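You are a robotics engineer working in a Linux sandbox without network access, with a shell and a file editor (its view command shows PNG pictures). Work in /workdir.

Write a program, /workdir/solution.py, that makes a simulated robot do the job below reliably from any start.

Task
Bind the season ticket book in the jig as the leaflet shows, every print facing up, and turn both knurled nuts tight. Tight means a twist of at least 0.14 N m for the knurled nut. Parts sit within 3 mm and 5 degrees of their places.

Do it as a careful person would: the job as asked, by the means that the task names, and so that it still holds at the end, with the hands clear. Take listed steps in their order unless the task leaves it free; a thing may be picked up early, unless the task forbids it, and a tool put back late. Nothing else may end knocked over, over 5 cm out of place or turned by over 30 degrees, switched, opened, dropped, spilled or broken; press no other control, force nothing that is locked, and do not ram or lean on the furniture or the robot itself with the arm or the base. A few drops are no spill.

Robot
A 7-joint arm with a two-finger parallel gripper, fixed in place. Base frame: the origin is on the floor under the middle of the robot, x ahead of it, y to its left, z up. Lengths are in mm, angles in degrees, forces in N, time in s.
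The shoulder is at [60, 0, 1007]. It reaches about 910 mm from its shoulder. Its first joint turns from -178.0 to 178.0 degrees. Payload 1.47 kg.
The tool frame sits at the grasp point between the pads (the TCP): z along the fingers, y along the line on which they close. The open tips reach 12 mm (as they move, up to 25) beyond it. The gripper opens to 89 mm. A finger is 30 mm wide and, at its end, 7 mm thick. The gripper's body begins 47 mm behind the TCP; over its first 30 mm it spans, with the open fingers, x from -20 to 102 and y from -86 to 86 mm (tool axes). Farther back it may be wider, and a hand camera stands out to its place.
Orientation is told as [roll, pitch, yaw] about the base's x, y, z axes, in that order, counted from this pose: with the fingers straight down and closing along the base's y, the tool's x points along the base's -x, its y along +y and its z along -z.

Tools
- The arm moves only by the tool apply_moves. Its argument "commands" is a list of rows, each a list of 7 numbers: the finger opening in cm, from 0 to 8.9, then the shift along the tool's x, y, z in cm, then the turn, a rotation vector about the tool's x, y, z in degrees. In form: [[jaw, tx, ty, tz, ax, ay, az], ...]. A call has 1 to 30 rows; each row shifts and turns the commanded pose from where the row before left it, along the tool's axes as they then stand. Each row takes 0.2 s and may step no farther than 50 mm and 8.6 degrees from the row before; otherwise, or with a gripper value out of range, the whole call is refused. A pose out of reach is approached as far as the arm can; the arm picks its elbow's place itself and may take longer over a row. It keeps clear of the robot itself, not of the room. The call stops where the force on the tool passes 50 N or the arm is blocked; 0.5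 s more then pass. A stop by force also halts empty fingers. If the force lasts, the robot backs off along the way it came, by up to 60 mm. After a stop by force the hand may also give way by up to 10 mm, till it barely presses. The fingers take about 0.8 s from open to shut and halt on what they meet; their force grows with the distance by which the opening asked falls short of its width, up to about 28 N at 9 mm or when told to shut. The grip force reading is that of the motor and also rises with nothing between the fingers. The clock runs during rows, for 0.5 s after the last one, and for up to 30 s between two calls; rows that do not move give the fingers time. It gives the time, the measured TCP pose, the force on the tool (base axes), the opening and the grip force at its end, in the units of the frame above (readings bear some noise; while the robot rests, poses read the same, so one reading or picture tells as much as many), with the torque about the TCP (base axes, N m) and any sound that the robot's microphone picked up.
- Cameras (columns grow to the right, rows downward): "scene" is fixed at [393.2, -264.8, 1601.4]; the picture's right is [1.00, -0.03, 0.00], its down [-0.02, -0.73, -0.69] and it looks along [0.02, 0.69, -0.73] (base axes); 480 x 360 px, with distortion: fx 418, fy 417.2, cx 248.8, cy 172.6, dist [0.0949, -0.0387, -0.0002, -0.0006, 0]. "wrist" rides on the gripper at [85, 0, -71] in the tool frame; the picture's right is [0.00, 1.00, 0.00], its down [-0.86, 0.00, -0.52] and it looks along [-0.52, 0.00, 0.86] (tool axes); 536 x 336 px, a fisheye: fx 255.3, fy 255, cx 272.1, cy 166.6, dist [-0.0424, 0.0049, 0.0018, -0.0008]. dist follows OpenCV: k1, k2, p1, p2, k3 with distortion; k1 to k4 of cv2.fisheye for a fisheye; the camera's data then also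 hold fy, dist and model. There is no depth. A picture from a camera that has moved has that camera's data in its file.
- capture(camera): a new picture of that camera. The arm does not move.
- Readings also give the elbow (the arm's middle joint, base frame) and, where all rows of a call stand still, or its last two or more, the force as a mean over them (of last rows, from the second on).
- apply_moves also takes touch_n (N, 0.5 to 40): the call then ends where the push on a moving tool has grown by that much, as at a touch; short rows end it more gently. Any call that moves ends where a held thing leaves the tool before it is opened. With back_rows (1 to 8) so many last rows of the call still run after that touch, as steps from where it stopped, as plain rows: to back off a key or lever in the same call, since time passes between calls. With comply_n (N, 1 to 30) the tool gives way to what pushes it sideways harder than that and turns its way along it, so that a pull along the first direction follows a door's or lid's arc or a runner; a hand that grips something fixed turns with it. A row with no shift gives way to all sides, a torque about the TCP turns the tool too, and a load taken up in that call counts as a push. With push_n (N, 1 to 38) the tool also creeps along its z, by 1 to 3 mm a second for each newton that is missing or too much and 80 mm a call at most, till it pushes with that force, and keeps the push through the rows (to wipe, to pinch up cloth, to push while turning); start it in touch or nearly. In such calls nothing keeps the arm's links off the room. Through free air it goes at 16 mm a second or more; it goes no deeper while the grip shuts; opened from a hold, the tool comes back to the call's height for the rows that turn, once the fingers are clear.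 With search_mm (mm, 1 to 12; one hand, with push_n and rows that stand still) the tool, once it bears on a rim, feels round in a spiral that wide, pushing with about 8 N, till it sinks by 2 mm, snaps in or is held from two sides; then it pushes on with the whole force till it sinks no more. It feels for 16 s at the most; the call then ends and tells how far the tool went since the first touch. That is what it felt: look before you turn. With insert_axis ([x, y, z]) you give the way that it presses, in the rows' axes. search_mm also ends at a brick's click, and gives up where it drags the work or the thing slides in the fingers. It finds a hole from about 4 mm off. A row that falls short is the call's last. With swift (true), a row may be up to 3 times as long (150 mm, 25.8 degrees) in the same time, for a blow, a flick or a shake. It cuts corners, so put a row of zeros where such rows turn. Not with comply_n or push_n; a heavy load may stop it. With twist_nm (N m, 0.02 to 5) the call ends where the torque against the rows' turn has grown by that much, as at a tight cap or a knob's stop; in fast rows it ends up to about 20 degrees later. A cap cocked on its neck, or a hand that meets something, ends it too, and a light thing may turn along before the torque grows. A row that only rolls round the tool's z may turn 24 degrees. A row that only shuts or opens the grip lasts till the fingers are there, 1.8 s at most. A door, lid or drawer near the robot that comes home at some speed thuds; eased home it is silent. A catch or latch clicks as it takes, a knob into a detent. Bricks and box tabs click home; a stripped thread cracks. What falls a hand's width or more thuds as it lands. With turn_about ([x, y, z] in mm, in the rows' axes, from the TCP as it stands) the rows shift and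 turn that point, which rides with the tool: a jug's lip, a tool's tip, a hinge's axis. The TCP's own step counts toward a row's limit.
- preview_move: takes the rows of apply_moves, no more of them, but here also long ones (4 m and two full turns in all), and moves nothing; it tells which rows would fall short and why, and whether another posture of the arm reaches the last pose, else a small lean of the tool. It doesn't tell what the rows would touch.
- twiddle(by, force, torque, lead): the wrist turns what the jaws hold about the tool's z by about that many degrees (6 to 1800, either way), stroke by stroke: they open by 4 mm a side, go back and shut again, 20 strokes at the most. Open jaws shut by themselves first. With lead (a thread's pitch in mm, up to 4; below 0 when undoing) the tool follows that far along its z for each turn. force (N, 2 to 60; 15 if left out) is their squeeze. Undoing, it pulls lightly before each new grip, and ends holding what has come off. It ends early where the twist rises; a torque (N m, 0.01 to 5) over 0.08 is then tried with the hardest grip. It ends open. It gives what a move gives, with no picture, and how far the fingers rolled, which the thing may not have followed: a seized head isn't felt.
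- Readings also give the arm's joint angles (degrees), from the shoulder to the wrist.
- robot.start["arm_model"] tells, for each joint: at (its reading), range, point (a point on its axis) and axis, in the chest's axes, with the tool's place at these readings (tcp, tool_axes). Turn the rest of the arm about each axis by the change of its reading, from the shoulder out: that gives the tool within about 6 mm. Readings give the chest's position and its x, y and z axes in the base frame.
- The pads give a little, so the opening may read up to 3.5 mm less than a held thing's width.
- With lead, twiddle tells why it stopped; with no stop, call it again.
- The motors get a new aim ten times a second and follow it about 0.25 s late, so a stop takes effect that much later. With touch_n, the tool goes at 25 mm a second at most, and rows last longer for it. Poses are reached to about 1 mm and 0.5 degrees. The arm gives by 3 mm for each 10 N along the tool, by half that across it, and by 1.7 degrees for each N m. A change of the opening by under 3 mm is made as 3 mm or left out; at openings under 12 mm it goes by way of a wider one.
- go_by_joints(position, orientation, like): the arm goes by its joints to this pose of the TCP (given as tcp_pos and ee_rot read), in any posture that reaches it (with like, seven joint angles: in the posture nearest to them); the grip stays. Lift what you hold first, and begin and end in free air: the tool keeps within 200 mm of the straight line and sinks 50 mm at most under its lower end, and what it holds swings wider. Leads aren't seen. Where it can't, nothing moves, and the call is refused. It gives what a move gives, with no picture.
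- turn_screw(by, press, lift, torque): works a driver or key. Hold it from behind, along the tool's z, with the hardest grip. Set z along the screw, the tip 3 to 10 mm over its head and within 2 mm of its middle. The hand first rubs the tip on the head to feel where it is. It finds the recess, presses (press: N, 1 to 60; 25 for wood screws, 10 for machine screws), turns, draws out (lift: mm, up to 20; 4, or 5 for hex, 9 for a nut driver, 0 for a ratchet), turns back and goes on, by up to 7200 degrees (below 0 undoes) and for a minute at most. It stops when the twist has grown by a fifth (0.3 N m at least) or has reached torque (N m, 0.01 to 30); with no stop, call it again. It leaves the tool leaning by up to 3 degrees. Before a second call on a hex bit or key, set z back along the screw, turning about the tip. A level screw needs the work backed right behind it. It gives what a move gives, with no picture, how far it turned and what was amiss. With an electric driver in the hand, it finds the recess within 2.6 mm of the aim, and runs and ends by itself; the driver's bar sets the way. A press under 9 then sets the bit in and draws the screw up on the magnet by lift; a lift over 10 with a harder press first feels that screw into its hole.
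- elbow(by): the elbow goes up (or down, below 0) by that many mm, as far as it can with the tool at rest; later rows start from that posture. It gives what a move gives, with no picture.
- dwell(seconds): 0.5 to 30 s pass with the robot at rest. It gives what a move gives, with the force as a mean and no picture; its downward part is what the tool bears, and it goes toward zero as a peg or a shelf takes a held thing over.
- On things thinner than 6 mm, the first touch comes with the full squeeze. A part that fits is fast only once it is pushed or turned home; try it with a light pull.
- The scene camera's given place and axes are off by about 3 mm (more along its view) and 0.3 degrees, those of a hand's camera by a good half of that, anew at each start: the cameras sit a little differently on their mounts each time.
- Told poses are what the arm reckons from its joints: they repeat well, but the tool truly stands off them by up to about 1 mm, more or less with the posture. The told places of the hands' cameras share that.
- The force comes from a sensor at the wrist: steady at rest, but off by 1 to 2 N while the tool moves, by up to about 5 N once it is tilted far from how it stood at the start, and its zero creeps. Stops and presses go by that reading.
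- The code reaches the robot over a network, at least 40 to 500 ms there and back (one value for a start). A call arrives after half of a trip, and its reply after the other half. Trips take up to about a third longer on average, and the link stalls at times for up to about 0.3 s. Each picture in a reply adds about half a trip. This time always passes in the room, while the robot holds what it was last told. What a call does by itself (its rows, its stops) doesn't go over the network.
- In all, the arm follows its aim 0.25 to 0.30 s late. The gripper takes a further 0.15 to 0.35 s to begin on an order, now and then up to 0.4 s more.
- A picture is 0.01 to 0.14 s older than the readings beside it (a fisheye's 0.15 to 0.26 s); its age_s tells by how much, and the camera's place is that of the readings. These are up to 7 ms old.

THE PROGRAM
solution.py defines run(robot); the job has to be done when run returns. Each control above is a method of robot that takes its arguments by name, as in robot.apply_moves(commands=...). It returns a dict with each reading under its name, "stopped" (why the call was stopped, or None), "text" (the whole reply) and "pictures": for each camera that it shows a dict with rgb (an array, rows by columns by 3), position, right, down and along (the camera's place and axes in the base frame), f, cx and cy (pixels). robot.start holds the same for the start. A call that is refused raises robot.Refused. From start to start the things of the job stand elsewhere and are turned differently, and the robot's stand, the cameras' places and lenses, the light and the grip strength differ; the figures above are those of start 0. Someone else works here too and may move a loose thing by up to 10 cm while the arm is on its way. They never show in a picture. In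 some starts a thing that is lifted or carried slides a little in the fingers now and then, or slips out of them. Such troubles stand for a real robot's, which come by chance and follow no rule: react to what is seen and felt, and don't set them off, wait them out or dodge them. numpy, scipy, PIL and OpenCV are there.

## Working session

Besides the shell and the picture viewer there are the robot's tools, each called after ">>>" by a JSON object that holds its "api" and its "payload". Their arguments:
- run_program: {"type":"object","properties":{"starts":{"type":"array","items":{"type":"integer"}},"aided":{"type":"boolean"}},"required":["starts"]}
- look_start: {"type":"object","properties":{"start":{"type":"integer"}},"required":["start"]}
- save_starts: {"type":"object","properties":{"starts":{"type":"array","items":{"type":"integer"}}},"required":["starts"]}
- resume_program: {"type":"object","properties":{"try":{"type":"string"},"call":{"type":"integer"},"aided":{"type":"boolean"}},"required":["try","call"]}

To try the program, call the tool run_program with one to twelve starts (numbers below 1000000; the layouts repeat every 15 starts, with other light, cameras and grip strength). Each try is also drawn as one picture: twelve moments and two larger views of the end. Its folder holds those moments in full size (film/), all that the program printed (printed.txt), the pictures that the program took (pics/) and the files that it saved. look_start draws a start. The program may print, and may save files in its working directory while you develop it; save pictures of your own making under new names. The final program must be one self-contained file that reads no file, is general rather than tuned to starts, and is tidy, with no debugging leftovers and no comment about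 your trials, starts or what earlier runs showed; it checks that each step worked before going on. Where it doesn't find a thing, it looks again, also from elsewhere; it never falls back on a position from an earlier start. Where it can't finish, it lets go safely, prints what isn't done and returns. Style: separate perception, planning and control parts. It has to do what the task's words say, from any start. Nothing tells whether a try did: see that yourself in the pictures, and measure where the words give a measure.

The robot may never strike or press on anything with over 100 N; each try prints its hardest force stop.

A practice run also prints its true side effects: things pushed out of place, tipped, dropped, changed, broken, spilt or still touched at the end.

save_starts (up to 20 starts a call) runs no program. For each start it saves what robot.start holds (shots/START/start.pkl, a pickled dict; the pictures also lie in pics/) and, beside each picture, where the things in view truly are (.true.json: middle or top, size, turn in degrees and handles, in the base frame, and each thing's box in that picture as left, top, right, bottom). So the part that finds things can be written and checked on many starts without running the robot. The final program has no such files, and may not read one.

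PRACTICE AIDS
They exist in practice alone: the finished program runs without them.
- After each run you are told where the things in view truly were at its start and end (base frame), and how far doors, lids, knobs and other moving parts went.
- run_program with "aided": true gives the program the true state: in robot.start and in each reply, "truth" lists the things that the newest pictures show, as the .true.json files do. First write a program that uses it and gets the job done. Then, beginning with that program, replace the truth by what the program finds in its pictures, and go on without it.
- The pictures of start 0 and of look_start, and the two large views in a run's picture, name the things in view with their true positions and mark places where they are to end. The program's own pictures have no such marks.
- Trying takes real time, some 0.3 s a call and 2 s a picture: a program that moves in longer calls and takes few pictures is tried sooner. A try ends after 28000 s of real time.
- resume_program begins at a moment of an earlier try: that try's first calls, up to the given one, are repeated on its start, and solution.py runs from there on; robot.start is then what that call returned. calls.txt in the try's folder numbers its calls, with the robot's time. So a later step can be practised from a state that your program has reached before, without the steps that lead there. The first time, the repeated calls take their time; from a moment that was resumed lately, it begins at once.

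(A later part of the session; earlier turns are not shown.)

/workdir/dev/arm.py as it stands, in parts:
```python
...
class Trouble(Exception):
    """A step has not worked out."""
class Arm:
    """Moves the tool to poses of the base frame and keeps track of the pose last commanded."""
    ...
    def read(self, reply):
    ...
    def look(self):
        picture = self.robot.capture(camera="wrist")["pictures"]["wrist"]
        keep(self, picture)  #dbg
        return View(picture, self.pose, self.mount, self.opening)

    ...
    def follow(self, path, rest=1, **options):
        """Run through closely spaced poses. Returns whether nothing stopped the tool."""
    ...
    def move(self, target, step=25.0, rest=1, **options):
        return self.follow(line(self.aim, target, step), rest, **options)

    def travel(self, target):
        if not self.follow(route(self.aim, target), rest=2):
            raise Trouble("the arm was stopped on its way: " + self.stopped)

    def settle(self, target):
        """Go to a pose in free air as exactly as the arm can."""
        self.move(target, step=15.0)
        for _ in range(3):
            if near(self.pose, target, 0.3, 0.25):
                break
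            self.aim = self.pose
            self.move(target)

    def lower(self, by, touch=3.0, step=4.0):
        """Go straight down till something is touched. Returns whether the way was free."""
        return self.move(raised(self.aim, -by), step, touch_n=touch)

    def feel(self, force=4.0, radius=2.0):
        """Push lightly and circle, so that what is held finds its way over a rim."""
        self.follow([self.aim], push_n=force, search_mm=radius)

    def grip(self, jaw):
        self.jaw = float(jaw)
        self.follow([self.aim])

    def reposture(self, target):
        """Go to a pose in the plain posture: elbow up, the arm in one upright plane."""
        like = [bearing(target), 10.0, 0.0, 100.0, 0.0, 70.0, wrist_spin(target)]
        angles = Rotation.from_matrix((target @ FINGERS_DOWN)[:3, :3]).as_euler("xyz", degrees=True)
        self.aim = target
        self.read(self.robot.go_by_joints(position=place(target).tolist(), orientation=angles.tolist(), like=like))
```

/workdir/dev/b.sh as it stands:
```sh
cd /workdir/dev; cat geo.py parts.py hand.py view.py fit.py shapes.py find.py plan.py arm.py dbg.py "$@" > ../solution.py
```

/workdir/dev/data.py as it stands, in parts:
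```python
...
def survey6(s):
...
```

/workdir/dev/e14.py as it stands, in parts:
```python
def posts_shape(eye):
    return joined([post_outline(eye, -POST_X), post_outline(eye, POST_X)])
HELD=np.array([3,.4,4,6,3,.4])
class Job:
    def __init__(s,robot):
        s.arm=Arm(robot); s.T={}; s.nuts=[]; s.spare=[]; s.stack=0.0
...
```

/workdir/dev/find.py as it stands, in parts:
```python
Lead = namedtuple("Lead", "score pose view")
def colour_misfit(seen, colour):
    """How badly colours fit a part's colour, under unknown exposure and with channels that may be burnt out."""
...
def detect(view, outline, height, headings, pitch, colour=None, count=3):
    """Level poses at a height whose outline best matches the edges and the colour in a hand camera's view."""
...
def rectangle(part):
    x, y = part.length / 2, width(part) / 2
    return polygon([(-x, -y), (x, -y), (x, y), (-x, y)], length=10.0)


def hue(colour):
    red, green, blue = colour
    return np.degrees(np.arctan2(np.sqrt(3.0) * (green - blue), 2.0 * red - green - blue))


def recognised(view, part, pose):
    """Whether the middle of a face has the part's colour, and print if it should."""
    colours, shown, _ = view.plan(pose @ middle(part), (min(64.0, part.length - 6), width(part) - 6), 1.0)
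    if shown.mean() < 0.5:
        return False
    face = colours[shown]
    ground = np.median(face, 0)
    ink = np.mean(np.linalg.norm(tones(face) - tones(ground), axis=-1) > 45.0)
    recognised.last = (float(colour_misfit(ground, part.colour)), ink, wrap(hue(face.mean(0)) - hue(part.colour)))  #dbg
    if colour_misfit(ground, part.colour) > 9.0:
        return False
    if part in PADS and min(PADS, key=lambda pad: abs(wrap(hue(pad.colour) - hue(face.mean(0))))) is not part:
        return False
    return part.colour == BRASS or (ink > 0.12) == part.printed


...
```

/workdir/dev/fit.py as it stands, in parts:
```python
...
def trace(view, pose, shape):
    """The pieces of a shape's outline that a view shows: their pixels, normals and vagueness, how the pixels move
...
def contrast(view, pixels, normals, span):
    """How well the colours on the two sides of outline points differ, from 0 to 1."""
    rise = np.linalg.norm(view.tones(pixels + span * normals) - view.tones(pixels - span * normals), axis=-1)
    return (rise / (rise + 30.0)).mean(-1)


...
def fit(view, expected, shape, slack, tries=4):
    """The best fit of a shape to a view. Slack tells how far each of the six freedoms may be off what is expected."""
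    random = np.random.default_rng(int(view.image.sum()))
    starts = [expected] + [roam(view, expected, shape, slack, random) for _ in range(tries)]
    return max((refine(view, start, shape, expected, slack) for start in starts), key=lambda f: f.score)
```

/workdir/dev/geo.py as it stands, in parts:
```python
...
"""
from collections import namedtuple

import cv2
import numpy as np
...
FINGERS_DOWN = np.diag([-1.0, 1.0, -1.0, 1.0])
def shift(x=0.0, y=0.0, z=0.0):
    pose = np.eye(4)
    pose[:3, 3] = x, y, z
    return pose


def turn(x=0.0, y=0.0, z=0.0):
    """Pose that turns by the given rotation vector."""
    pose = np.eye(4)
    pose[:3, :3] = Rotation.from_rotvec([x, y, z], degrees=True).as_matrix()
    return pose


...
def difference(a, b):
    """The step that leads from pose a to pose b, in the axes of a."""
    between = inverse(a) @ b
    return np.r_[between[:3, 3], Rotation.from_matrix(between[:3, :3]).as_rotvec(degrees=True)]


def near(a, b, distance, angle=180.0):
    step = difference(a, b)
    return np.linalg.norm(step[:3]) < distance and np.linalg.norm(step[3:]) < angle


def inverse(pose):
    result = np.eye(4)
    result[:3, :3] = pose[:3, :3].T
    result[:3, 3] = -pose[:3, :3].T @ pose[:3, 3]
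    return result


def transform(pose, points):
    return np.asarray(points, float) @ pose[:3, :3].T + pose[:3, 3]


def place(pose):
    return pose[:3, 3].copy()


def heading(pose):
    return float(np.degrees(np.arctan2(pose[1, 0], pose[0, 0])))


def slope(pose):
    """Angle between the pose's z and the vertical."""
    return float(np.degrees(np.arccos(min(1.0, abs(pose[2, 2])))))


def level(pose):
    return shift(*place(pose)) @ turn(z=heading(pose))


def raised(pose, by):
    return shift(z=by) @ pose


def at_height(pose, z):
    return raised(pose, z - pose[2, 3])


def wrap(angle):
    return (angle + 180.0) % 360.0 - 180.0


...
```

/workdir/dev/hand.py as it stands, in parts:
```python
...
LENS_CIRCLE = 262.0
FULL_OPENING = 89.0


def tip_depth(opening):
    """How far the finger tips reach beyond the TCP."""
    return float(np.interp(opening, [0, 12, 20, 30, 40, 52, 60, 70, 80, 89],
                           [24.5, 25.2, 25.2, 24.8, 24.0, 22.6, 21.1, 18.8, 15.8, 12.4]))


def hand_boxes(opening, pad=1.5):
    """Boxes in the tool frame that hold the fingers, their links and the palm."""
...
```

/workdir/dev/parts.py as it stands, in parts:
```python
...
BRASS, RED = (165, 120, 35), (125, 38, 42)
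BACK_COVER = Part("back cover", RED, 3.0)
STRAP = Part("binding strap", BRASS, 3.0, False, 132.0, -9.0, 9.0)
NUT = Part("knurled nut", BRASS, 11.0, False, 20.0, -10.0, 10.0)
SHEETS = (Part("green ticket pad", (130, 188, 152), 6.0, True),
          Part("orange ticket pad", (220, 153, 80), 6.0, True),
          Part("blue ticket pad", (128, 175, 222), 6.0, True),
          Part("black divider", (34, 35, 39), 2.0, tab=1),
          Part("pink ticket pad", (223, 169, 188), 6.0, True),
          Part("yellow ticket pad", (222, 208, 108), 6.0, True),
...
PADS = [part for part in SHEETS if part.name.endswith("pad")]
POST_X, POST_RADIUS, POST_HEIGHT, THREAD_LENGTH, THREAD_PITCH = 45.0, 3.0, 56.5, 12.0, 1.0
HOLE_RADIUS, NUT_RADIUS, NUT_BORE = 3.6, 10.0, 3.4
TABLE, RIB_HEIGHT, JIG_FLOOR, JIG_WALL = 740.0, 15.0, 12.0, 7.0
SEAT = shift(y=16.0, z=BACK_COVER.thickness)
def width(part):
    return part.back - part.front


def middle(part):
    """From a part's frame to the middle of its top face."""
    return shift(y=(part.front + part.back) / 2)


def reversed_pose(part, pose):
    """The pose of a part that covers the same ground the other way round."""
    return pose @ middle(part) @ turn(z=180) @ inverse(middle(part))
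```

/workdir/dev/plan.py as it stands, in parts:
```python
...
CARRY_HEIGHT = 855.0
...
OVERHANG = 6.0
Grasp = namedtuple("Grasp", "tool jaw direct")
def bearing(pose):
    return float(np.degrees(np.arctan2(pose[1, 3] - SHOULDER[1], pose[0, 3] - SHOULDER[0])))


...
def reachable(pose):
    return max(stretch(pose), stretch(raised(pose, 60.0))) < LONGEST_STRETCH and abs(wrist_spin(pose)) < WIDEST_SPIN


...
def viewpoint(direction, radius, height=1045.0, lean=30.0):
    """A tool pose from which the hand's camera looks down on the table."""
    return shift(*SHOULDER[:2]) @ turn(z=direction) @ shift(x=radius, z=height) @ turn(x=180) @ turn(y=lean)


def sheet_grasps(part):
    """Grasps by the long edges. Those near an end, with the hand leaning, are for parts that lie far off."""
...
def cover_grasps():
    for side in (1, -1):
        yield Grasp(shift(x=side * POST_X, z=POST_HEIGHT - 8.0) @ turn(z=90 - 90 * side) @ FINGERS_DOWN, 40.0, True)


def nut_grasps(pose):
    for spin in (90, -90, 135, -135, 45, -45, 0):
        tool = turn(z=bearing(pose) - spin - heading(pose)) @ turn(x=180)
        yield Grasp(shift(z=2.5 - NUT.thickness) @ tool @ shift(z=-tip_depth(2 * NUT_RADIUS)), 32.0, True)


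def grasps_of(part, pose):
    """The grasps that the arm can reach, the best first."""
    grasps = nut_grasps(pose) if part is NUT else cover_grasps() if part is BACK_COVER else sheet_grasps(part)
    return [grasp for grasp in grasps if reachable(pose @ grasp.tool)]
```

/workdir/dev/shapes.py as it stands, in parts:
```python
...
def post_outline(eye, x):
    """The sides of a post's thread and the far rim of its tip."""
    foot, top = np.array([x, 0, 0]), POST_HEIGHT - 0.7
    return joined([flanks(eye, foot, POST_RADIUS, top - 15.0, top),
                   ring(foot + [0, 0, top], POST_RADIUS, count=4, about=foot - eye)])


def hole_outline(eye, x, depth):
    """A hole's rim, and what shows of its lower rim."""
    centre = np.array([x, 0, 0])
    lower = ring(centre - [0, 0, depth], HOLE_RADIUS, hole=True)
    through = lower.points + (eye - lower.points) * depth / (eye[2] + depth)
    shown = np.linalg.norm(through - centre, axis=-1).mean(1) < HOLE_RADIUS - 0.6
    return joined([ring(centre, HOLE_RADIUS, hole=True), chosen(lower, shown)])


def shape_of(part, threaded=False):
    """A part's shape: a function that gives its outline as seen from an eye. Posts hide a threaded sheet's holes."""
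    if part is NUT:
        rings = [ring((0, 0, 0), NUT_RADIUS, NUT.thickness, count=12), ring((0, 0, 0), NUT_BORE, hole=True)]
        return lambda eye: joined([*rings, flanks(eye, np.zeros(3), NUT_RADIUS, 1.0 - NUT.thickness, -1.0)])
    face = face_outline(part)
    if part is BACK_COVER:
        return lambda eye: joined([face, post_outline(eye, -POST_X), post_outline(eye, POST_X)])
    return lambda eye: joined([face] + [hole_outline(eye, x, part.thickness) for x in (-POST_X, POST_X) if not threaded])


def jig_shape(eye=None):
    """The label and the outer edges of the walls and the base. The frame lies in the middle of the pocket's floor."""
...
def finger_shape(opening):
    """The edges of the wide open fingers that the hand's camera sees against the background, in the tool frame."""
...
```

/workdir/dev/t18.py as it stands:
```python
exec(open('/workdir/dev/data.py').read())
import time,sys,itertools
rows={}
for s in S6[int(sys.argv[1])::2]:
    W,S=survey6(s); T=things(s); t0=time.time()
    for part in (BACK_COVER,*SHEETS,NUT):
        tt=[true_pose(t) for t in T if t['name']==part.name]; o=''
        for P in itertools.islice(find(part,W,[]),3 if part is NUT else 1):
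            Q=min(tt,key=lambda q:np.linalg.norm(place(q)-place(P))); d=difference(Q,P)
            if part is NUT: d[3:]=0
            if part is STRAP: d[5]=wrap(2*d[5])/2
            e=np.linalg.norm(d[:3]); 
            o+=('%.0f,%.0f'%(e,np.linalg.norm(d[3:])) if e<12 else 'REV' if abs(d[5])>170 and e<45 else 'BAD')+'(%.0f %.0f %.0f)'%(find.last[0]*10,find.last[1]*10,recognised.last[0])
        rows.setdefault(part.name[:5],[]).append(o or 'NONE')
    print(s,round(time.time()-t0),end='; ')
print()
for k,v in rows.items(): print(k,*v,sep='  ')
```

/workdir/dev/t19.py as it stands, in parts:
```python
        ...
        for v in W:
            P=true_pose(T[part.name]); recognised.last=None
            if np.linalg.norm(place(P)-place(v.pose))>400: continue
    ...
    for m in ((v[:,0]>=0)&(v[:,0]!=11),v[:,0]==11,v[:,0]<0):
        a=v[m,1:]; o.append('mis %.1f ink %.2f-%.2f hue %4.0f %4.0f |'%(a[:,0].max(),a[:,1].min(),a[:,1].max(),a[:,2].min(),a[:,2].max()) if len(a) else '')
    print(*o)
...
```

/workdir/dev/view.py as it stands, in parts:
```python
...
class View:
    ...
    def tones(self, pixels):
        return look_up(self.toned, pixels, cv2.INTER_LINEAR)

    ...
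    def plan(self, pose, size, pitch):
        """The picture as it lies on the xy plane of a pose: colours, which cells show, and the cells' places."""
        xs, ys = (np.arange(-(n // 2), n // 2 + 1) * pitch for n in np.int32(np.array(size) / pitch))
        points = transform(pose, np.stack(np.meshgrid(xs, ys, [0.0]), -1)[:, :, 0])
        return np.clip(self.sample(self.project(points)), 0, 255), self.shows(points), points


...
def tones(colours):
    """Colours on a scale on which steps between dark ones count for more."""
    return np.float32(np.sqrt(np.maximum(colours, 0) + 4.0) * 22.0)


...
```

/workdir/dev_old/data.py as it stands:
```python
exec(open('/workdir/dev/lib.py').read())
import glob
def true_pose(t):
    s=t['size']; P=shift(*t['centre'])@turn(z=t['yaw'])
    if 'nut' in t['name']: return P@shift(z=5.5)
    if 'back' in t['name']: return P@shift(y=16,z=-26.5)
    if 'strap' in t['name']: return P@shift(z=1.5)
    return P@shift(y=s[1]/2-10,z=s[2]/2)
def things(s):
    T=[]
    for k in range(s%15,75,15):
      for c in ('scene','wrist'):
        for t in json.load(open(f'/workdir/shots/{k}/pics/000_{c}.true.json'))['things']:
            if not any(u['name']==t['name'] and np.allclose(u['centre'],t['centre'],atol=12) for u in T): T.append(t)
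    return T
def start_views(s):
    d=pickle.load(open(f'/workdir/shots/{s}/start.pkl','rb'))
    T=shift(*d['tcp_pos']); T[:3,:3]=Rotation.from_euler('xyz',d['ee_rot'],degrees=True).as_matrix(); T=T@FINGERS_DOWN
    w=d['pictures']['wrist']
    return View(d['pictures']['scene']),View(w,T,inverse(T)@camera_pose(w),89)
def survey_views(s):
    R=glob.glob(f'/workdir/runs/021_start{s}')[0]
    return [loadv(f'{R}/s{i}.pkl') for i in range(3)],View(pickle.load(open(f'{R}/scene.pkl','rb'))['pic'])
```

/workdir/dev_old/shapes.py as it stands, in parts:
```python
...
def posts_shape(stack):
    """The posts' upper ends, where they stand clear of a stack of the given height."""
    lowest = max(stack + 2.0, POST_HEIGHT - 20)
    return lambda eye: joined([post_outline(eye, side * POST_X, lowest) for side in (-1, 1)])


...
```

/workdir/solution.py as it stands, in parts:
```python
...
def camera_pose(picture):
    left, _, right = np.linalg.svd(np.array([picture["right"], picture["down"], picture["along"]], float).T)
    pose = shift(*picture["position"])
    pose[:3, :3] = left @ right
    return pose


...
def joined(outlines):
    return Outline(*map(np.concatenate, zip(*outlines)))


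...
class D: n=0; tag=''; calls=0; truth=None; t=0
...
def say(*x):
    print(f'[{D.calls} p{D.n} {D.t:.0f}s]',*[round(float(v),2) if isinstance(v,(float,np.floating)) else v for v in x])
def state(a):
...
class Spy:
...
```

```bash
cd /workdir/dev; sed -i 's/>400/>470/' t19.py; python3 t19.py; python3 -c "
exec(open('/workdir/dev/data.py').read())
W,S=survey6(52)
for v in W: print(place(v.pose),place(v.tool),v.pose[:3,2])"
```

```text
back c mis 1.2 ink 0.00-0.09 hue   -1    4 | mis 0.6 ink 0.00-0.08 hue    2    4 | mis 0.3 ink 0.00-0.05 hue   -0    3 |
green  mis 1.4 ink 0.08-0.20 hue  -27    6 | mis 1.3 ink 0.10-0.13 hue   -8   -3 | mis 2.3 ink 0.17-0.48 hue  -29   -4 |
orange mis 0.5 ink 0.15-0.20 hue   -3    7 | mis 0.4 ink 0.14-0.16 hue   13   14 | mis 4.8 ink 0.17-0.69 hue   -7    1 |
blue t mis 1.3 ink 0.12-0.17 hue  -18    4 | mis 1.3 ink 0.03-0.07 hue  -21  -20 | mis 1.1 ink 0.14-0.66 hue   -1    4 |
black  mis 2.3 ink 0.00-0.01 hue  -34  163 | mis 2.9 ink 0.00-0.00 hue  134  136 | mis 3.3 ink 0.00-0.37 hue   -3  138 |
pink t mis 0.6 ink 0.13-0.17 hue  -27   15 | mis 0.5 ink 0.12-0.12 hue   -2   -2 | mis 4.3 ink 0.14-0.52 hue   -2   15 |
yellow mis 2.0 ink 0.07-0.15 hue   -6    7 | mis 1.2 ink 0.02-0.05 hue    6    6 | mis 3.5 ink 0.11-0.46 hue   -8    1 |
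purple mis 0.6 ink 0.14-0.21 hue  -18   20 | mis 0.5 ink 0.18-0.20 hue    8   18 | mis 1.6 ink 0.16-0.62 hue  -11   23 |
white  mis 63.3 ink 0.00-0.43 hue  -21  180 | mis 0.1 ink 0.00-0.00 hue   36   38 | mis 2.1 ink 0.00-0.61 hue    5    6 |
front  mis 2.4 ink 0.23-0.41 hue    7   10 | mis 2.2 ink 0.30-0.33 hue   10   12 | mis 2.8 ink 0.32-0.48 hue   10   11 |
bindin mis 2.1 ink 0.00-0.07 hue   -5   16 | mis 3.2 ink 0.00-0.00 hue   -3   20 | mis 5.2 ink 0.00-0.24 hue  -14   -7 |
[142, 31, -150, -131, -20, 54, -88, 19, -2, 40]
[ 639.29  149.6  1148.34] [ 601.8  140.7 1044.9] [-0.02 -0.01 -1.  ]
[ 472.37  434.14 1148.7 ] [ 445.   406.5 1045.4] [-0.02 -0.02 -1.  ]
[ 179.34  587.   1148.67] [ 171.   549.2 1045.3] [-0.   -0.02 -1.  ]
[ 155.32  468.82 1148.47] [ 147.1  431.  1045.1] [-0.   -0.02 -1.  ]
[ 389.86  346.23 1148.67] [ 362.8  319.3 1045.1] [-0.01 -0.01 -1.  ]
[ 523.29  119.15 1148.7 ] [ 485.9  110.6 1045.2] [-0.02 -0.   -1.  ]
```

```bash
cd /workdir/dev; python3 - <<'E'
s=open('find.py').read()
s=s[:s.index('def recognised')]
s+='''def mismatch(view, part, pose):
    """How unlike a part the middle of a face looks, by its colour and its print. From 1 on, it is something else."""
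    colours, shown, _ = view.plan(pose @ middle(part), (min(64.0, part.length - 6), width(part) - 6), 1.0)
    if shown.mean() < 0.5:
        return np.inf
    detail = np.linalg.norm(tones(colours) - tones(cv2.medianBlur(np.uint8(colours), 13)), axis=-1)
    ink = np.percentile(detail[shown], 88)
    doubts = [colour_misfit(np.median(colours[shown], 0), part.colour) / 9.0]
    if part.colour != BRASS:
        doubts.append(10.0 / max(ink, 1.0) if part.printed else ink / 30.0)
    if part in PADS:
        gaps = {pad: abs(wrap(hue(pad.colour) - hue(colours[shown].mean(0)))) for pad in PADS}
        doubts.append(gaps[part] / (gaps[part] + min(gaps[pad] for pad in PADS if pad is not part)) / 0.75)
    mismatch.last = doubts[0], ink, doubts[-1]  #dbg
    return float(max(doubts))


def leads_for(part, view):
    """Where a view may show a part, each place scored by its outline and its looks."""
    if part is NUT:
        leads = detect(view, shape_of(NUT)(np.array([1.0, 0, 300])), TABLE + 9.0, [0], 1.5, BRASS, count=4)
    else:
        pitch = 3.0 if part is STRAP else 4.0
        leads = detect(view, rectangle(part), TABLE + RIB_HEIGHT, np.arange(0, 180, 6), pitch, part.colour)
    for score, pose, _ in leads:
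        pose = pose @ inverse(middle(part))
        doubt = mismatch(view, part, pose)
        if score > 0.5 and doubt < 1.0:
            yield Lead(score - 0.5 * doubt, pose, view)


def along_sight(view, pose, height):
    """The pose that lies at another height on the same line of sight."""
    sight = place(pose) - place(view.pose)
    return shift(*sight * (height - pose[2, 3]) / sight[2]) @ pose


def either_way(part, pose):
    return [pose] if part in (NUT, STRAP) else [pose, reversed_pose(part, pose)]


def lying(view, part, guess, doubt):
    """Fits of a part near a guess: level on the table, level on the ribs, and resting anyhow."""
    spin = 0.01 if part is NUT else 3.0
    flat, free = np.array([doubt, doubt, 0.7, 0.4, 0.4, spin]), np.array([doubt, doubt, 5.0, 6.0, 6.0, spin])
    for pose in either_way(part, guess):
        for height in (0.0, RIB_HEIGHT):
            yield fit(view, along_sight(view, level(pose), TABLE + height + part.thickness), shape_of(part), flat, 3)
        found = fit(view, pose, shape_of(part), free)
        yield found._replace(score=found.score - 0.1)


def sharpness(view, pose, shape):
    pixels, normals, _, _, share = trace(view, pose, shape)
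    return share * contrast(view, pixels, normals, 1.5).mean() if share else 0.0


def find(part, views, taken):
    """Yield the poses at which the views seem to show a part, the likeliest first, leaving out places that are taken."""
    taken = list(taken)
    for _, pose, view in sorted((lead for view in views for lead in leads_for(part, view)), key=lambda l: -l.score):
        spot = place(pose @ middle(part))
        if all(np.linalg.norm((spot - other)[:2]) > 18.0 for other in taken):
            taken.append(spot)
            found = max(lying(view, part, pose, 3.0),
                        key=lambda f: f.score + sum(sharpness(other, f.pose, shape_of(part)) for other in views))
            find.last = _, found.support, found.score  #dbg
            if found.support > 0.5:
                yield found.pose
'''
open('find.py','w').write(s)
E
sed -i 's/recognised/mismatch/g; s/ink %.2f-%.2f hue %4.0f %4.0f/ink %.0f-%.0f d %.2f %.2f/' t19.py; python3 t19.py; sed -i 's/recognised/mismatch/g; s/(%.0f %.0f %.0f)/(%.0f %.0f)/; s/,mismatch.last\[0\])/)/' t18.py;  python3 t18.py 0 > /tmp/o0 & python3 t18.py 1 > /tmp/o1; wait; cat /tmp/o0 /tmp/o1
```

```text
back c mis 0.1 ink 4-13 d 0.15 0.44 | mis 0.1 ink 4-16 d 0.15 0.52 | mis 0.0 ink 4-5 d 0.15 0.17 |
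green  mis 0.2 ink 13-54 d 0.00 0.40 | mis 0.1 ink 20-31 d 0.06 0.13 | mis 0.3 ink 42-95 d 0.07 0.44 |
orange mis 0.1 ink 36-64 d 0.00 0.45 | mis 0.0 ink 43-43 d 0.81 0.87 | mis 0.5 ink 46-84 d 0.06 0.26 |
blue t mis 0.1 ink 26-49 d 0.02 0.36 | mis 0.1 ink 4-16 d 0.39 0.41 | mis 0.1 ink 40-82 d 0.02 0.10 |
black  mis 0.3 ink 4-12 d 0.14 0.41 | mis 0.3 ink 5-5 d 0.15 0.16 | mis 0.4 ink 5-8 d 0.16 0.28 |
pink t mis 0.1 ink 34-54 d 0.03 0.54 | mis 0.1 ink 31-31 d 0.04 0.04 | mis 0.5 ink 45-77 d 0.04 0.38 |
yellow mis 0.2 ink 11-55 d 0.06 0.35 | mis 0.1 ink 9-12 d 0.24 0.24 | mis 0.4 ink 36-54 d 0.03 0.51 |
purple mis 0.1 ink 32-60 d 0.01 0.39 | mis 0.1 ink 46-54 d 0.16 0.35 | mis 0.2 ink 42-74 d 0.18 0.46 |
white  mis 7.0 ink 1-19 d 0.04 0.63 | mis 0.0 ink 1-1 d 0.04 0.04 | mis 0.2 ink 2-7 d 0.07 0.22 |
front  mis 0.3 ink 45-93 d 0.11 0.22 | mis 0.2 ink 66-74 d 0.13 0.15 | mis 0.3 ink 88-100 d 0.10 0.11 |
bindin mis 0.2 ink 5-12 d 0.01 0.24 | mis 0.4 ink 3-6 d 0.10 0.35 | mis 0.6 ink 8-13 d 0.35 0.58 |
[142, 31, -150, -131, -20, 54, -88, 19, -2, 40]
52 45; 72 45; 68 48; 46 47; 39 49; 62 47; 
back   2,0(10 9)  5,6(10 8)  1,1(8 8)  2,1(8 8)  2,1(7 7)  5,9(7 9)
green  3,1(11 9)  3,1(11 9)  1,0(11 9)  1,1(12 9)  0,1(12 9)  1,0(12 10)
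orang  2,0(8 9)  3,0(8 10)  4,0(10 10)  2,0(7 9)  2,0(7 10)  2,0(6 10)
blue   3,1(12 9)  3,1(11 9)  2,0(12 10)  2,0(11 10)  2,1(11 9)  2,0(12 10)
black  2,1(7 10)  3,1(9 9)  1,0(7 8)  2,1(9 9)  2,1(9 9)  2,0(10 8)
pink   3,0(12 9)  3,0(9 9)  2,0(12 9)  2,0(12 10)  2,0(12 9)  2,0(11 9)
yello  2,1(9 9)  2,0(10 9)  1,0(10 9)  2,0(9 10)  2,1(5 9)  1,0(9 10)
purpl  2,0(12 9)  2,0(11 10)  1,0(12 9)  2,0(12 10)  2,0(12 10)  1,0(11 9)
white  1,0(13 10)  2,0(11 9)  3,0(13 10)  3,0(13 10)  1,0(13 10)  BAD(7 6)
front  2,1(7 8)  3,1(8 8)  2,0(7 8)  2,0(7 8)  1,1(8 8)  2,0(8 9)
bindi  1,0(10 10)  3,0(10 9)  2,0(12 9)  2,0(10 9)  1,0(8 10)  2,0(10 10)
knurl  2,0(11 6)2,0(11 6)BAD(8 7)  3,0(12 9)3,0(10 6)BAD(8 6)  2,0(11 8)BAD(10 8)BAD(8 8)  3,0(12 9)1,0(12 8)BAD(8 7)  2,0(11 8)1,0(11 8)BAD(8 8)  1,0(12 9)2,0(11 8)BAD(8 8)
31 45; 13 45; 65 48; 29 48; 11 48; 18 46; 
back   2,1(8 9)  1,1(10 9)  2,1(8 9)  1,1(10 9)  1,2(8 7)  2,0(10 9)
green  2,0(10 9)  1,0(10 10)  3,0(11 9)  0,1(12 9)  2,0(9 9)  2,0(12 9)
orang  2,0(8 9)  2,0(7 9)  2,0(9 9)  1,0(8 10)  2,0(5 10)  1,0(8 10)
blue   2,1(12 9)  2,0(12 9)  2,0(12 9)  1,1(12 9)  1,1(9 10)  2,0(12 10)
black  2,0(6 9)  1,1(6 9)  3,0(9 9)  0,1(9 9)  2,1(6 9)  1,0(9 9)
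pink   2,0(11 9)  1,0(11 9)  3,0(12 9)  1,1(12 9)  1,0(11 9)  2,0(12 9)
yello  2,0(7 10)  0,0(9 10)  2,0(10 9)  0,1(9 9)  BAD(7 10)  1,0(8 10)
purpl  3,0(11 9)  2,0(12 9)  3,0(12 10)  1,0(12 10)  1,0(12 10)  2,0(12 10)
white  2,0(12 10)  1,0(12 10)  2,1(13 10)  2,0(12 10)  2,0(12 10)  1,0(13 10)
front  2,0(7 8)  1,0(7 8)  3,0(8 9)  1,1(8 8)  1,0(6 9)  2,0(8 8)
bindi  3,0(10 9)  1,0(9 10)  3,1(10 9)  1,0(9 9)  2,0(8 9)  2,0(9 9)
knurl  2,0(12 8)2,0(10 10)BAD(8 6)  1,0(11 9)BAD(8 6)BAD(8 9)  3,0(12 10)3,0(11 7)BAD(8 8)  1,0(13 10)1,0(12 10)BAD(9 9)  2,0(12 8)3,0(11 9)BAD(7 6)  2,0(12 10)2,0(12 10)BAD(8 8)
```

```bash
cd /workdir/dev; cat >> find.py <<'E'


def measure(view, part, guess):
    """The pose of a part that lies near a guess in a close view, or None."""
    found = max(lying(view, part, guess, 4.0), key=lambda f: f.score)
    say('  measure', difference(guess, found.pose), found.support, found.score, 'mis', mismatch(view, part, found.pose))  #dbg
    return found.pose if found.support > 0.6 and mismatch(view, part, found.pose) < 1.0 else None


def measure_held(view, part, guess):
    """The pose of a held part, or None. It stays where it was gripped unless the view shows that it slid."""
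    if part is NUT:
        slid = (2.0, 0.3, 2.0, 0.5, 4.0, 0.01)
    elif part is BACK_COVER:
        slid = (2.0, 1.5, 3.0, 1.0, 3.0, 3.0)
    else:
        slid = (3.0, 0.6, 4.0, 2.0 if part is STRAP else 6.0, 3.0, 0.5)
    still = fit(view, guess, shape_of(part), np.minimum(slid, (0.5, 0.6, 0.5, 0.5, 0.5, 0.5)), 2)
    moved = fit(view, guess, shape_of(part), np.array(slid), 6)
    found = moved if moved.score > still.score + 0.05 else still
    say('  held', difference(guess, found.pose), found.support, 'moved', moved.score - still.score)  #dbg
    return found.pose if found.support > 0.5 else None


def measure_posts(view, guess):
    """The back cover's pose by the tips of its posts, or None."""
    found = fit(view, guess, posts_shape, np.array([1.0, 1.0, 0.3, 0.01, 0.01, 0.8]))
    say('  posts', difference(guess, found.pose), found.support)  #dbg
    return at_height(found.pose, guess[2, 3]) if found.support > 0.5 else None


def find_jig(views):
    """The jig's pose by its best match in any view, or None."""
    leads = [lead for view in views for lead in detect(view, jig_shape(), JIG_HEIGHT, np.arange(0, 360, 5), 3.0, count=1)]
    fits = [fit(view, pose, jig_shape, np.array([3.0, 3.0, 0.5, 0.01, 0.01, 3.0]))
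            for _, pose, view in sorted(leads, key=lambda lead: -lead.score)[:3]]
    best = max(fits, key=lambda f: f.score, default=None)
    return best.pose if best and best.support > 0.6 else None


def mount_error(view):
    """How far the hand's camera sits from its given place, by where the wide open fingers show."""
    bare = copy(view)
    bare.opening = None
    found = fit(bare, view.tool, finger_shape(view.opening), np.array([2.5, 2.5, 2.5, 0.01, 0.01, 0.01]))
    return difference(view.tool, found.pose)[:3]
E
python3 - <<'E'
import re
s=open('shapes.py').read()
s=s.replace('''def hole_outline''','''def posts_shape(eye):
    return joined(post_outline(eye, x) for x in (-POST_X, POST_X))


def hole_outline''').replace("joined([face, post_outline(eye, -POST_X), post_outline(eye, POST_X)])","joined([face, posts_shape(eye)])")
open('shapes.py','w').write(s)
s=open('parts.py').read()
s=s.replace("SEAT = ","JIG_HEIGHT = TABLE + JIG_FLOOR\nSEAT = ")
open('parts.py','w').write(s)
s=open('geo.py').read()
s=s.replace("from collections import namedtuple\n","from collections import namedtuple\nfrom copy import copy\n")
open('geo.py','w').write(s)
s=open('plan.py').read()
s=s[:s.index('def nut_grasps')]
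s+='''def nut_grasps(pose):
    """Grasps from straight above, first those that keep the camera on the robot's side, away from the leaflets."""
    for spin in (150, -150, 120, -120, 90, -90, 45, -45):
        tool = turn(z=bearing(pose) - spin - heading(pose)) @ turn(x=180)
        yield Grasp(shift(z=2.0 - NUT.thickness) @ tool @ shift(z=-tip_depth(2 * NUT_RADIUS)), 32.0, True)


def block(pose, xs, ys, zs):
    """Points that fill a box."""
    axes = (np.linspace(low, high, int((high - low) / 5) + 2) for low, high in (xs, ys, zs))
    return transform(pose, np.stack(np.meshgrid(*axes), -1).reshape(-1, 3))


def jig_points(jig, stack):
    """Points that stand for the jig and for what is in it."""
    points = [block(jig, (-95, 95), (-42, 42), (-JIG_FLOOR, 0)), block(jig, (-83, 83), (-35, 35), (0, JIG_WALL))]
    if stack is not None:
        points.append(block(jig @ SEAT, (-70, 70), (-49, 10), (0, stack)))
        points += [block(jig @ SEAT, (x - 10, x + 10), (-10, 10), (0, POST_HEIGHT)) for x in (-POST_X, POST_X)]
    return np.concatenate(points)


def collides(tool, opening, points):
    local = transform(inverse(tool), points)
    return any(((local > low) & (local < high)).all(1).any() for low, high in [*hand_boxes(opening), CAMERA_BOX])


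def grasps_of(part, pose, obstacles):
    """The grasps that the arm can reach, those clear of known obstacles first."""
    grasps = nut_grasps(pose) if part is NUT else cover_grasps() if part is BACK_COVER else sheet_grasps(part)
    return sorted((grasp for grasp in grasps if reachable(pose @ grasp.tool)),
                  key=lambda grasp: collides(pose @ grasp.tool, grasp.jaw, obstacles))
'''
open('plan.py','w').write(s)
s=open('hand.py').read()
s=s.replace("FULL_OPENING = 89.0\n","FULL_OPENING = 89.0\nCAMERA_BOX = ((0, -45, -110), (104, 45, -44))\n")
open('hand.py','w').write(s)
E
cat > job.py <<'E'


class Job:
    """Binds the book, step by step."""

    def __init__(self, robot):
        self.arm = Arm(robot)
        scene = camera_pose(robot.start["pictures"]["scene"])
        self.ahead = bearing(scene @ shift(z=(TABLE - scene[2, 3]) / scene[2, 2]))
        self.views, self.emptied, self.spare = [], [], []
        self.surveys = 0
        self.jig = self.posts = self.stack = self.top = None
        self.part = self.held = None

    # Looking

    def survey(self):
        """Look over the table from above, each time from somewhat different places."""
        D.tag = 'survey'  #dbg
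        aside, inward = ((0, 0), (10, 40), (-10, 20))[self.surveys % 3]
        self.surveys += 1
        self.arm.jaw = FULL_OPENING
        self.views, self.emptied = [], []
        for direction, radius in ((-32, 560), (0, 560), (32, 560), (32, 440), (0, 440), (-32, 440)):
            self.arm.travel(viewpoint(self.ahead + aside + direction, radius - inward))
            self.views.append(self.arm.look())

    def begin(self):
        """Get the first views, correct the camera's mount by them, and find the jig."""
        self.arm.reposture(viewpoint(self.ahead - 32, 450, 1060, 0))
        self.survey()
        self.arm.mount = shift(*-np.median([mount_error(view) for view in self.views], 0)) @ self.arm.mount
        for view in self.views:
            view.pose = view.tool @ self.arm.mount
        for _ in range(3):
            guess = find_jig(self.views)
            if guess is not None:
                D.tag = 'jig'  #dbg
                self.arm.travel(guess @ shift(x=20, z=100) @ FINGERS_DOWN)
                found = fit(self.arm.look(), guess, jig_shape, np.array([2.0, 2.0, 0.5, 0.01, 0.01, 1.0]))
                say('jig', place(found.pose), heading(found.pose), found.support)  #dbg
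                if found.support > 0.55:
                    self.jig = at_height(found.pose, JIG_HEIGHT)
                    return
            self.survey()
        raise Trouble("the jig was not found")

    def locate(self, part, choice):
        """Find a part and measure it from close above. Returns its pose and the grasp to take it by."""
        for again in range(3):
            if again or not self.views:
                self.survey()
            taken = self.emptied + [place(self.jig @ shift(x=x, y=y)) for x, y in ((0, 0), (-45, 16), (45, 16))]
            for guess in islice(find(part, self.views, taken), 3):
                say(part.name, 'lead', place(guess @ middle(part)), heading(guess), slope(guess), np.array(find.last))  #dbg
                found = self.close_in(part, guess, choice)
                if found:
                    return found
        raise Trouble(f"the {part.name} was not found within reach")

    def close_in(self, part, guess, choice):
        D.tag = part.name.split()[0]  #dbg
        for _ in range(3):
            grasps = grasps_of(part, guess, jig_points(self.jig, self.stack))
            if not grasps:
                return None
            grasp = grasps[choice % len(grasps)]
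            self.arm.jaw = grasp.jaw
            self.arm.travel(raised(guess @ grasp.tool, 58.0 if part is BACK_COVER else 45.0))
            pose = measure(self.arm.look(), part, guess)
            if pose is None:
                return None
            if near(guess, pose, 8.0, 8.0):
                return pose, grasp
            guess = pose
        return None

    def look_at_held(self):
        """Measure where the held part is in the hand. Returns the view."""
        view = self.arm.look()
        pose = measure_held(view, self.part, self.arm.pose @ self.held)
        if pose is None or not self.holding():
            raise Trouble(f"the {self.part.name} is not in the hand as it should be")
        self.held = inverse(self.arm.pose) @ pose
        return view

    # Taking and putting down

    def holding(self):
        return self.part is not None and abs(self.arm.opening - grip_width(self.part)) < 3.5

    def tool_for(self, pose):
        """The tool pose that puts the held part at a pose."""
        return pose @ inverse(self.held)

    def take(self, part, pose, grasp):
        arm, target = self.arm, pose @ grasp.tool
        arm.settle(target @ shift(z=-36.0 if part is BACK_COVER else -16.0))
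        if not arm.move(target, step=4.0, touch_n=3.0):
            short = difference(arm.pose, target)[2]
            say('  short', short, state(arm))  #dbg
            growth = tip_depth(grip_width(part)) - tip_depth(grasp.jaw)
            if short + growth > OVERHANG + max(0.5 * part.thickness, 1.5):
                raise Trouble(f"something is in the way of the fingers at the {part.name}")
            arm.move(arm.pose @ shift(z=-growth - 0.2))
        arm.grip(0.0)
        self.part, self.held = part, inverse(arm.pose) @ pose
        say('  grip', state(arm))  #dbg
        if not (self.holding() and arm.move(raised(arm.aim, 25.0), step=10.0) and self.holding()):
            raise Trouble(f"the {part.name} did not come up with the hand")
        self.emptied.append(place(pose @ middle(part)))
        if grasp.direct and part in SHEETS and abs(pose[2, 3] - part.thickness - TABLE - RIB_HEIGHT) < 3.0:
            self.spare.append(at_height(level(pose @ middle(part)), TABLE + RIB_HEIGHT))

    def fetch(self, part, choice):
        """Get a part into the hand. One that lies too far off for an upright grasp is first brought nearer."""
        pose, grasp = self.locate(part, choice)
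        self.take(part, pose, grasp)
        if not grasp.direct:
            self.look_at_held()
            found = self.close_in(part, self.put_aside(), 0)
            if not found:
                raise Trouble(f"the {part.name} is not where it was put")
            self.take(part, *found)

    def put_aside(self):
        """Lay the held part on a free place. Returns its pose there."""
        part = self.part
        if part in SHEETS and self.spare:
            spot = self.spare[0]
        else:
            spot = at_height(self.jig @ shift(y=-110.0), TABLE)
        poses = [spot @ turn(z=angle) @ shift(z=part.thickness) @ inverse(middle(part)) for angle in (0, 180)]
        pose = min(poses, key=lambda p: (not reachable(self.tool_for(p)), abs(wrap(heading(self.tool_for(p)) - heading(self.arm.pose)))))
        self.arm.travel(self.tool_for(raised(pose, 20.0)))
        self.arm.lower(22.0)
        say('  put aside', difference(pose, self.arm.pose @ self.held), state(self.arm))  #dbg
        self.release()
        return pose

    def release(self):
        self.arm.grip(grip_width(self.part) + 12.0)
        self.part = None

    def recover(self):
        """Get the hand empty and clear after a step that went wrong."""
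        self.arm.rise()
        if self.holding():
            self.put_aside()
            self.arm.rise()
        self.part, self.views = None, []

    # The steps

    def attempt(self, step, *arguments):
        """Do a step, and begin it anew if it goes wrong."""
        for choice in range(ATTEMPTS):
            try:
                return step(*arguments, choice)
            except Trouble as trouble:
                say('TROUBLE', trouble, state(self.arm))  #dbg
                last = trouble
                self.recover()
        raise last

    def seat_cover(self, choice):
        arm, seat = self.arm, self.jig @ SEAT
        self.fetch(BACK_COVER, choice)
        arm.travel(self.tool_for(raised(seat, 16.0)))
        self.look_at_held()
        arm.settle(self.tool_for(raised(seat, 11.0)))
        arm.lower(13.0, step=1.5)
        say('  cover at', difference(seat, arm.pose @ self.held), state(arm))  #dbg
        if (arm.pose @ self.held)[2, 3] > seat[2, 3] + 3.0:
            arm.feel()
            say('  felt', difference(seat, arm.pose @ self.held), state(arm))  #dbg
        self.release()
        arm.move(raised(arm.aim, 50.0), rest=2)
        found = fit(arm.look(), seat, shape_of(BACK_COVER), np.array([1.5, 1.5, 2.0, 2.0, 2.0, 1.5]))
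        say('  seated', difference(seat, found.pose), found.support)  #dbg
        if found.support < 0.5 or not near(seat, found.pose, 4.0, 3.0):
            raise Trouble("the back cover does not lie in the jig")
        self.posts, self.stack = at_height(level(found.pose), seat[2, 3]), 0.0
        self.top = self.tamp()

    def thread(self):
        """Bring the held sheet down over the posts, as far as the finger tips let it go."""
        arm, part = self.arm, self.part
        over = shift(z=POST_HEIGHT + part.thickness + 4.0)
        arm.travel(self.tool_for(self.posts @ shift(y=-35.0) @ over))
        posts = measure_posts(self.look_at_held(), self.posts)
        if posts is not None:
            self.posts = posts
        arm.settle(self.tool_for(self.posts @ over))
        floor = self.posts[2, 3] + self.stack

        def room():
            tips = arm.pose[2, 3] - tip_depth(arm.opening)
            return min(tips, (arm.pose @ self.held)[2, 3] - part.thickness) - floor

        for _ in range(3):
            before = room()
            arm.lower(before + 2.0)
            say('  lower: room', room(), 'below tips', self.posts[2, 3] + POST_HEIGHT - (arm.pose @ self.held)[2, 3] + part.thickness, state(arm))  #dbg
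            if room() > 2.0 and self.holding():
                arm.feel()
                say('  feel: room', room(), difference(self.posts, arm.pose @ self.held)[:2], state(arm))  #dbg
            if room() < 2.0 or not self.holding():
                return True
            if room() > before - 1.5:
                break
        return False

    def tamp(self):
        """Press the book down lightly between its posts. Returns the height of the tool as it does so."""
        arm = self.arm
        target = self.posts @ shift(z=self.stack) @ FINGERS_DOWN @ shift(z=-tip_depth(0.0))
        arm.jaw = 0.0
        arm.move(raised(arm.aim, max(0.0, CARRY_HEIGHT - arm.aim[2, 3])))
        arm.travel(at_height(target, CARRY_HEIGHT))
        arm.lower(CARRY_HEIGHT - target[2, 3] + 3.0)
        touch = arm.pose[2, 3]  #dbg
        arm.follow([arm.aim], rest=4, push_n=6.0)
        say('  tamp', touch - target[2, 3], arm.pose[2, 3] - target[2, 3], state(arm))  #dbg
        return arm.pose[2, 3]

    def add_sheet(self, part, choice):
        arm = self.arm
        self.fetch(part, choice // 2)
        for _ in range(3):
            if self.thread():
                break
        else:
            raise Trouble(f"the {part.name} does not go over the posts")
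        self.release()
        arm.move(at_height(arm.aim, CARRY_HEIGHT), rest=2)
        view, rest = arm.look(), self.posts @ shift(z=self.stack + part.thickness)
        found = fit(view, rest, shape_of(part, True), np.array([1.0, 1.0, 2.0, 2.0, 2.0, 1.0]))
        say('  placed', difference(rest, found.pose), found.support, mismatch(view, part, found.pose))  #dbg
        top = self.tamp()
        say('  grew', top - self.top - part.thickness)  #dbg
        for k in range(3):
            if top - self.top - part.thickness > 0.8:
                arm.feel()
                say('  felt', difference(self.posts, arm.pose)[:3], state(arm))  #dbg
                top = self.tamp()
                say('  grew', top - self.top - part.thickness)  #dbg
        self.top, self.stack = top, self.stack + part.thickness

    def add_nut(self, x, choice):
        arm = self.arm
        self.fetch(NUT, choice)
        spin = turn(z=heading(self.posts) + (180 if x < 0 else 0)) @ turn(x=180)
        def tool_over(height, aside=0.0):
            spot = place(self.posts @ shift(x=x, y=aside, z=POST_HEIGHT + NUT.thickness + height))
            return shift(*spot) @ spin @ shift(*-place(self.held))
        arm.travel(tool_over(5.0, -22.0))
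        posts = measure_posts(self.look_at_held(), self.posts)
        say('  nut in hand', place(self.held))  #dbg
        if posts is not None:
            self.posts = posts
        arm.settle(tool_over(3.0))
        arm.lower(8.0, step=1.5)
        z = lambda: (arm.pose @ self.held)[2, 3] - NUT.thickness - self.posts[2, 3] - POST_HEIGHT
        say('  touch', z(), state(arm))  #dbg
        arm.look()
        for k in range(5):
            arm.read(arm.robot.twiddle(by=1800 if k else 360, force=15, torque=0.2, lead=1))
            say('  twiddle', z(), arm.joints[6], arm.text[-330:].replace('\n', '|'))  #dbg
            arm.look()
            if z() < -10 and 'twist' in arm.text: break
        self.part = None
        arm.jaw = 40
        arm.rise()
        arm.look()


ATTEMPTS = 6


def run(robot):
    robot = Spy(robot)  #dbg
    job = Job(robot)
    job.begin()
    job.attempt(job.seat_cover)
    for part in SHEETS:
        job.attempt(job.add_sheet, part)
    job.views = []
    for x in (-POST_X, POST_X):
        job.attempt(job.add_nut, x)
E
python3 - <<'E'
s=open('/workdir/dev/arm.py').read()
s=s.replace('''    def settle(''','''    def rise(self):
        self.move(at_height(self.aim, max(self.aim[2, 3], CARRY_HEIGHT)), step=15.0)

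    def settle(''')
open('/workdir/dev/arm.py','w').write(s)
s=open('/workdir/dev/parts.py').read()
s=s.replace('''def middle(''','''def grip_width(part):
    return 2 * POST_RADIUS if part is BACK_COVER else width(part)


def middle(''')
open('/workdir/dev/parts.py','w').write(s)
s=open('/workdir/dev/geo.py').read()
s=s.replace("from copy import copy\n","from copy import copy\nfrom itertools import islice\n")
open('/workdir/dev/geo.py','w').write(s)
E
sh b.sh job.py; python3 -c "exec(open('/workdir/solution.py').read())"
```

```text
(no output)
```

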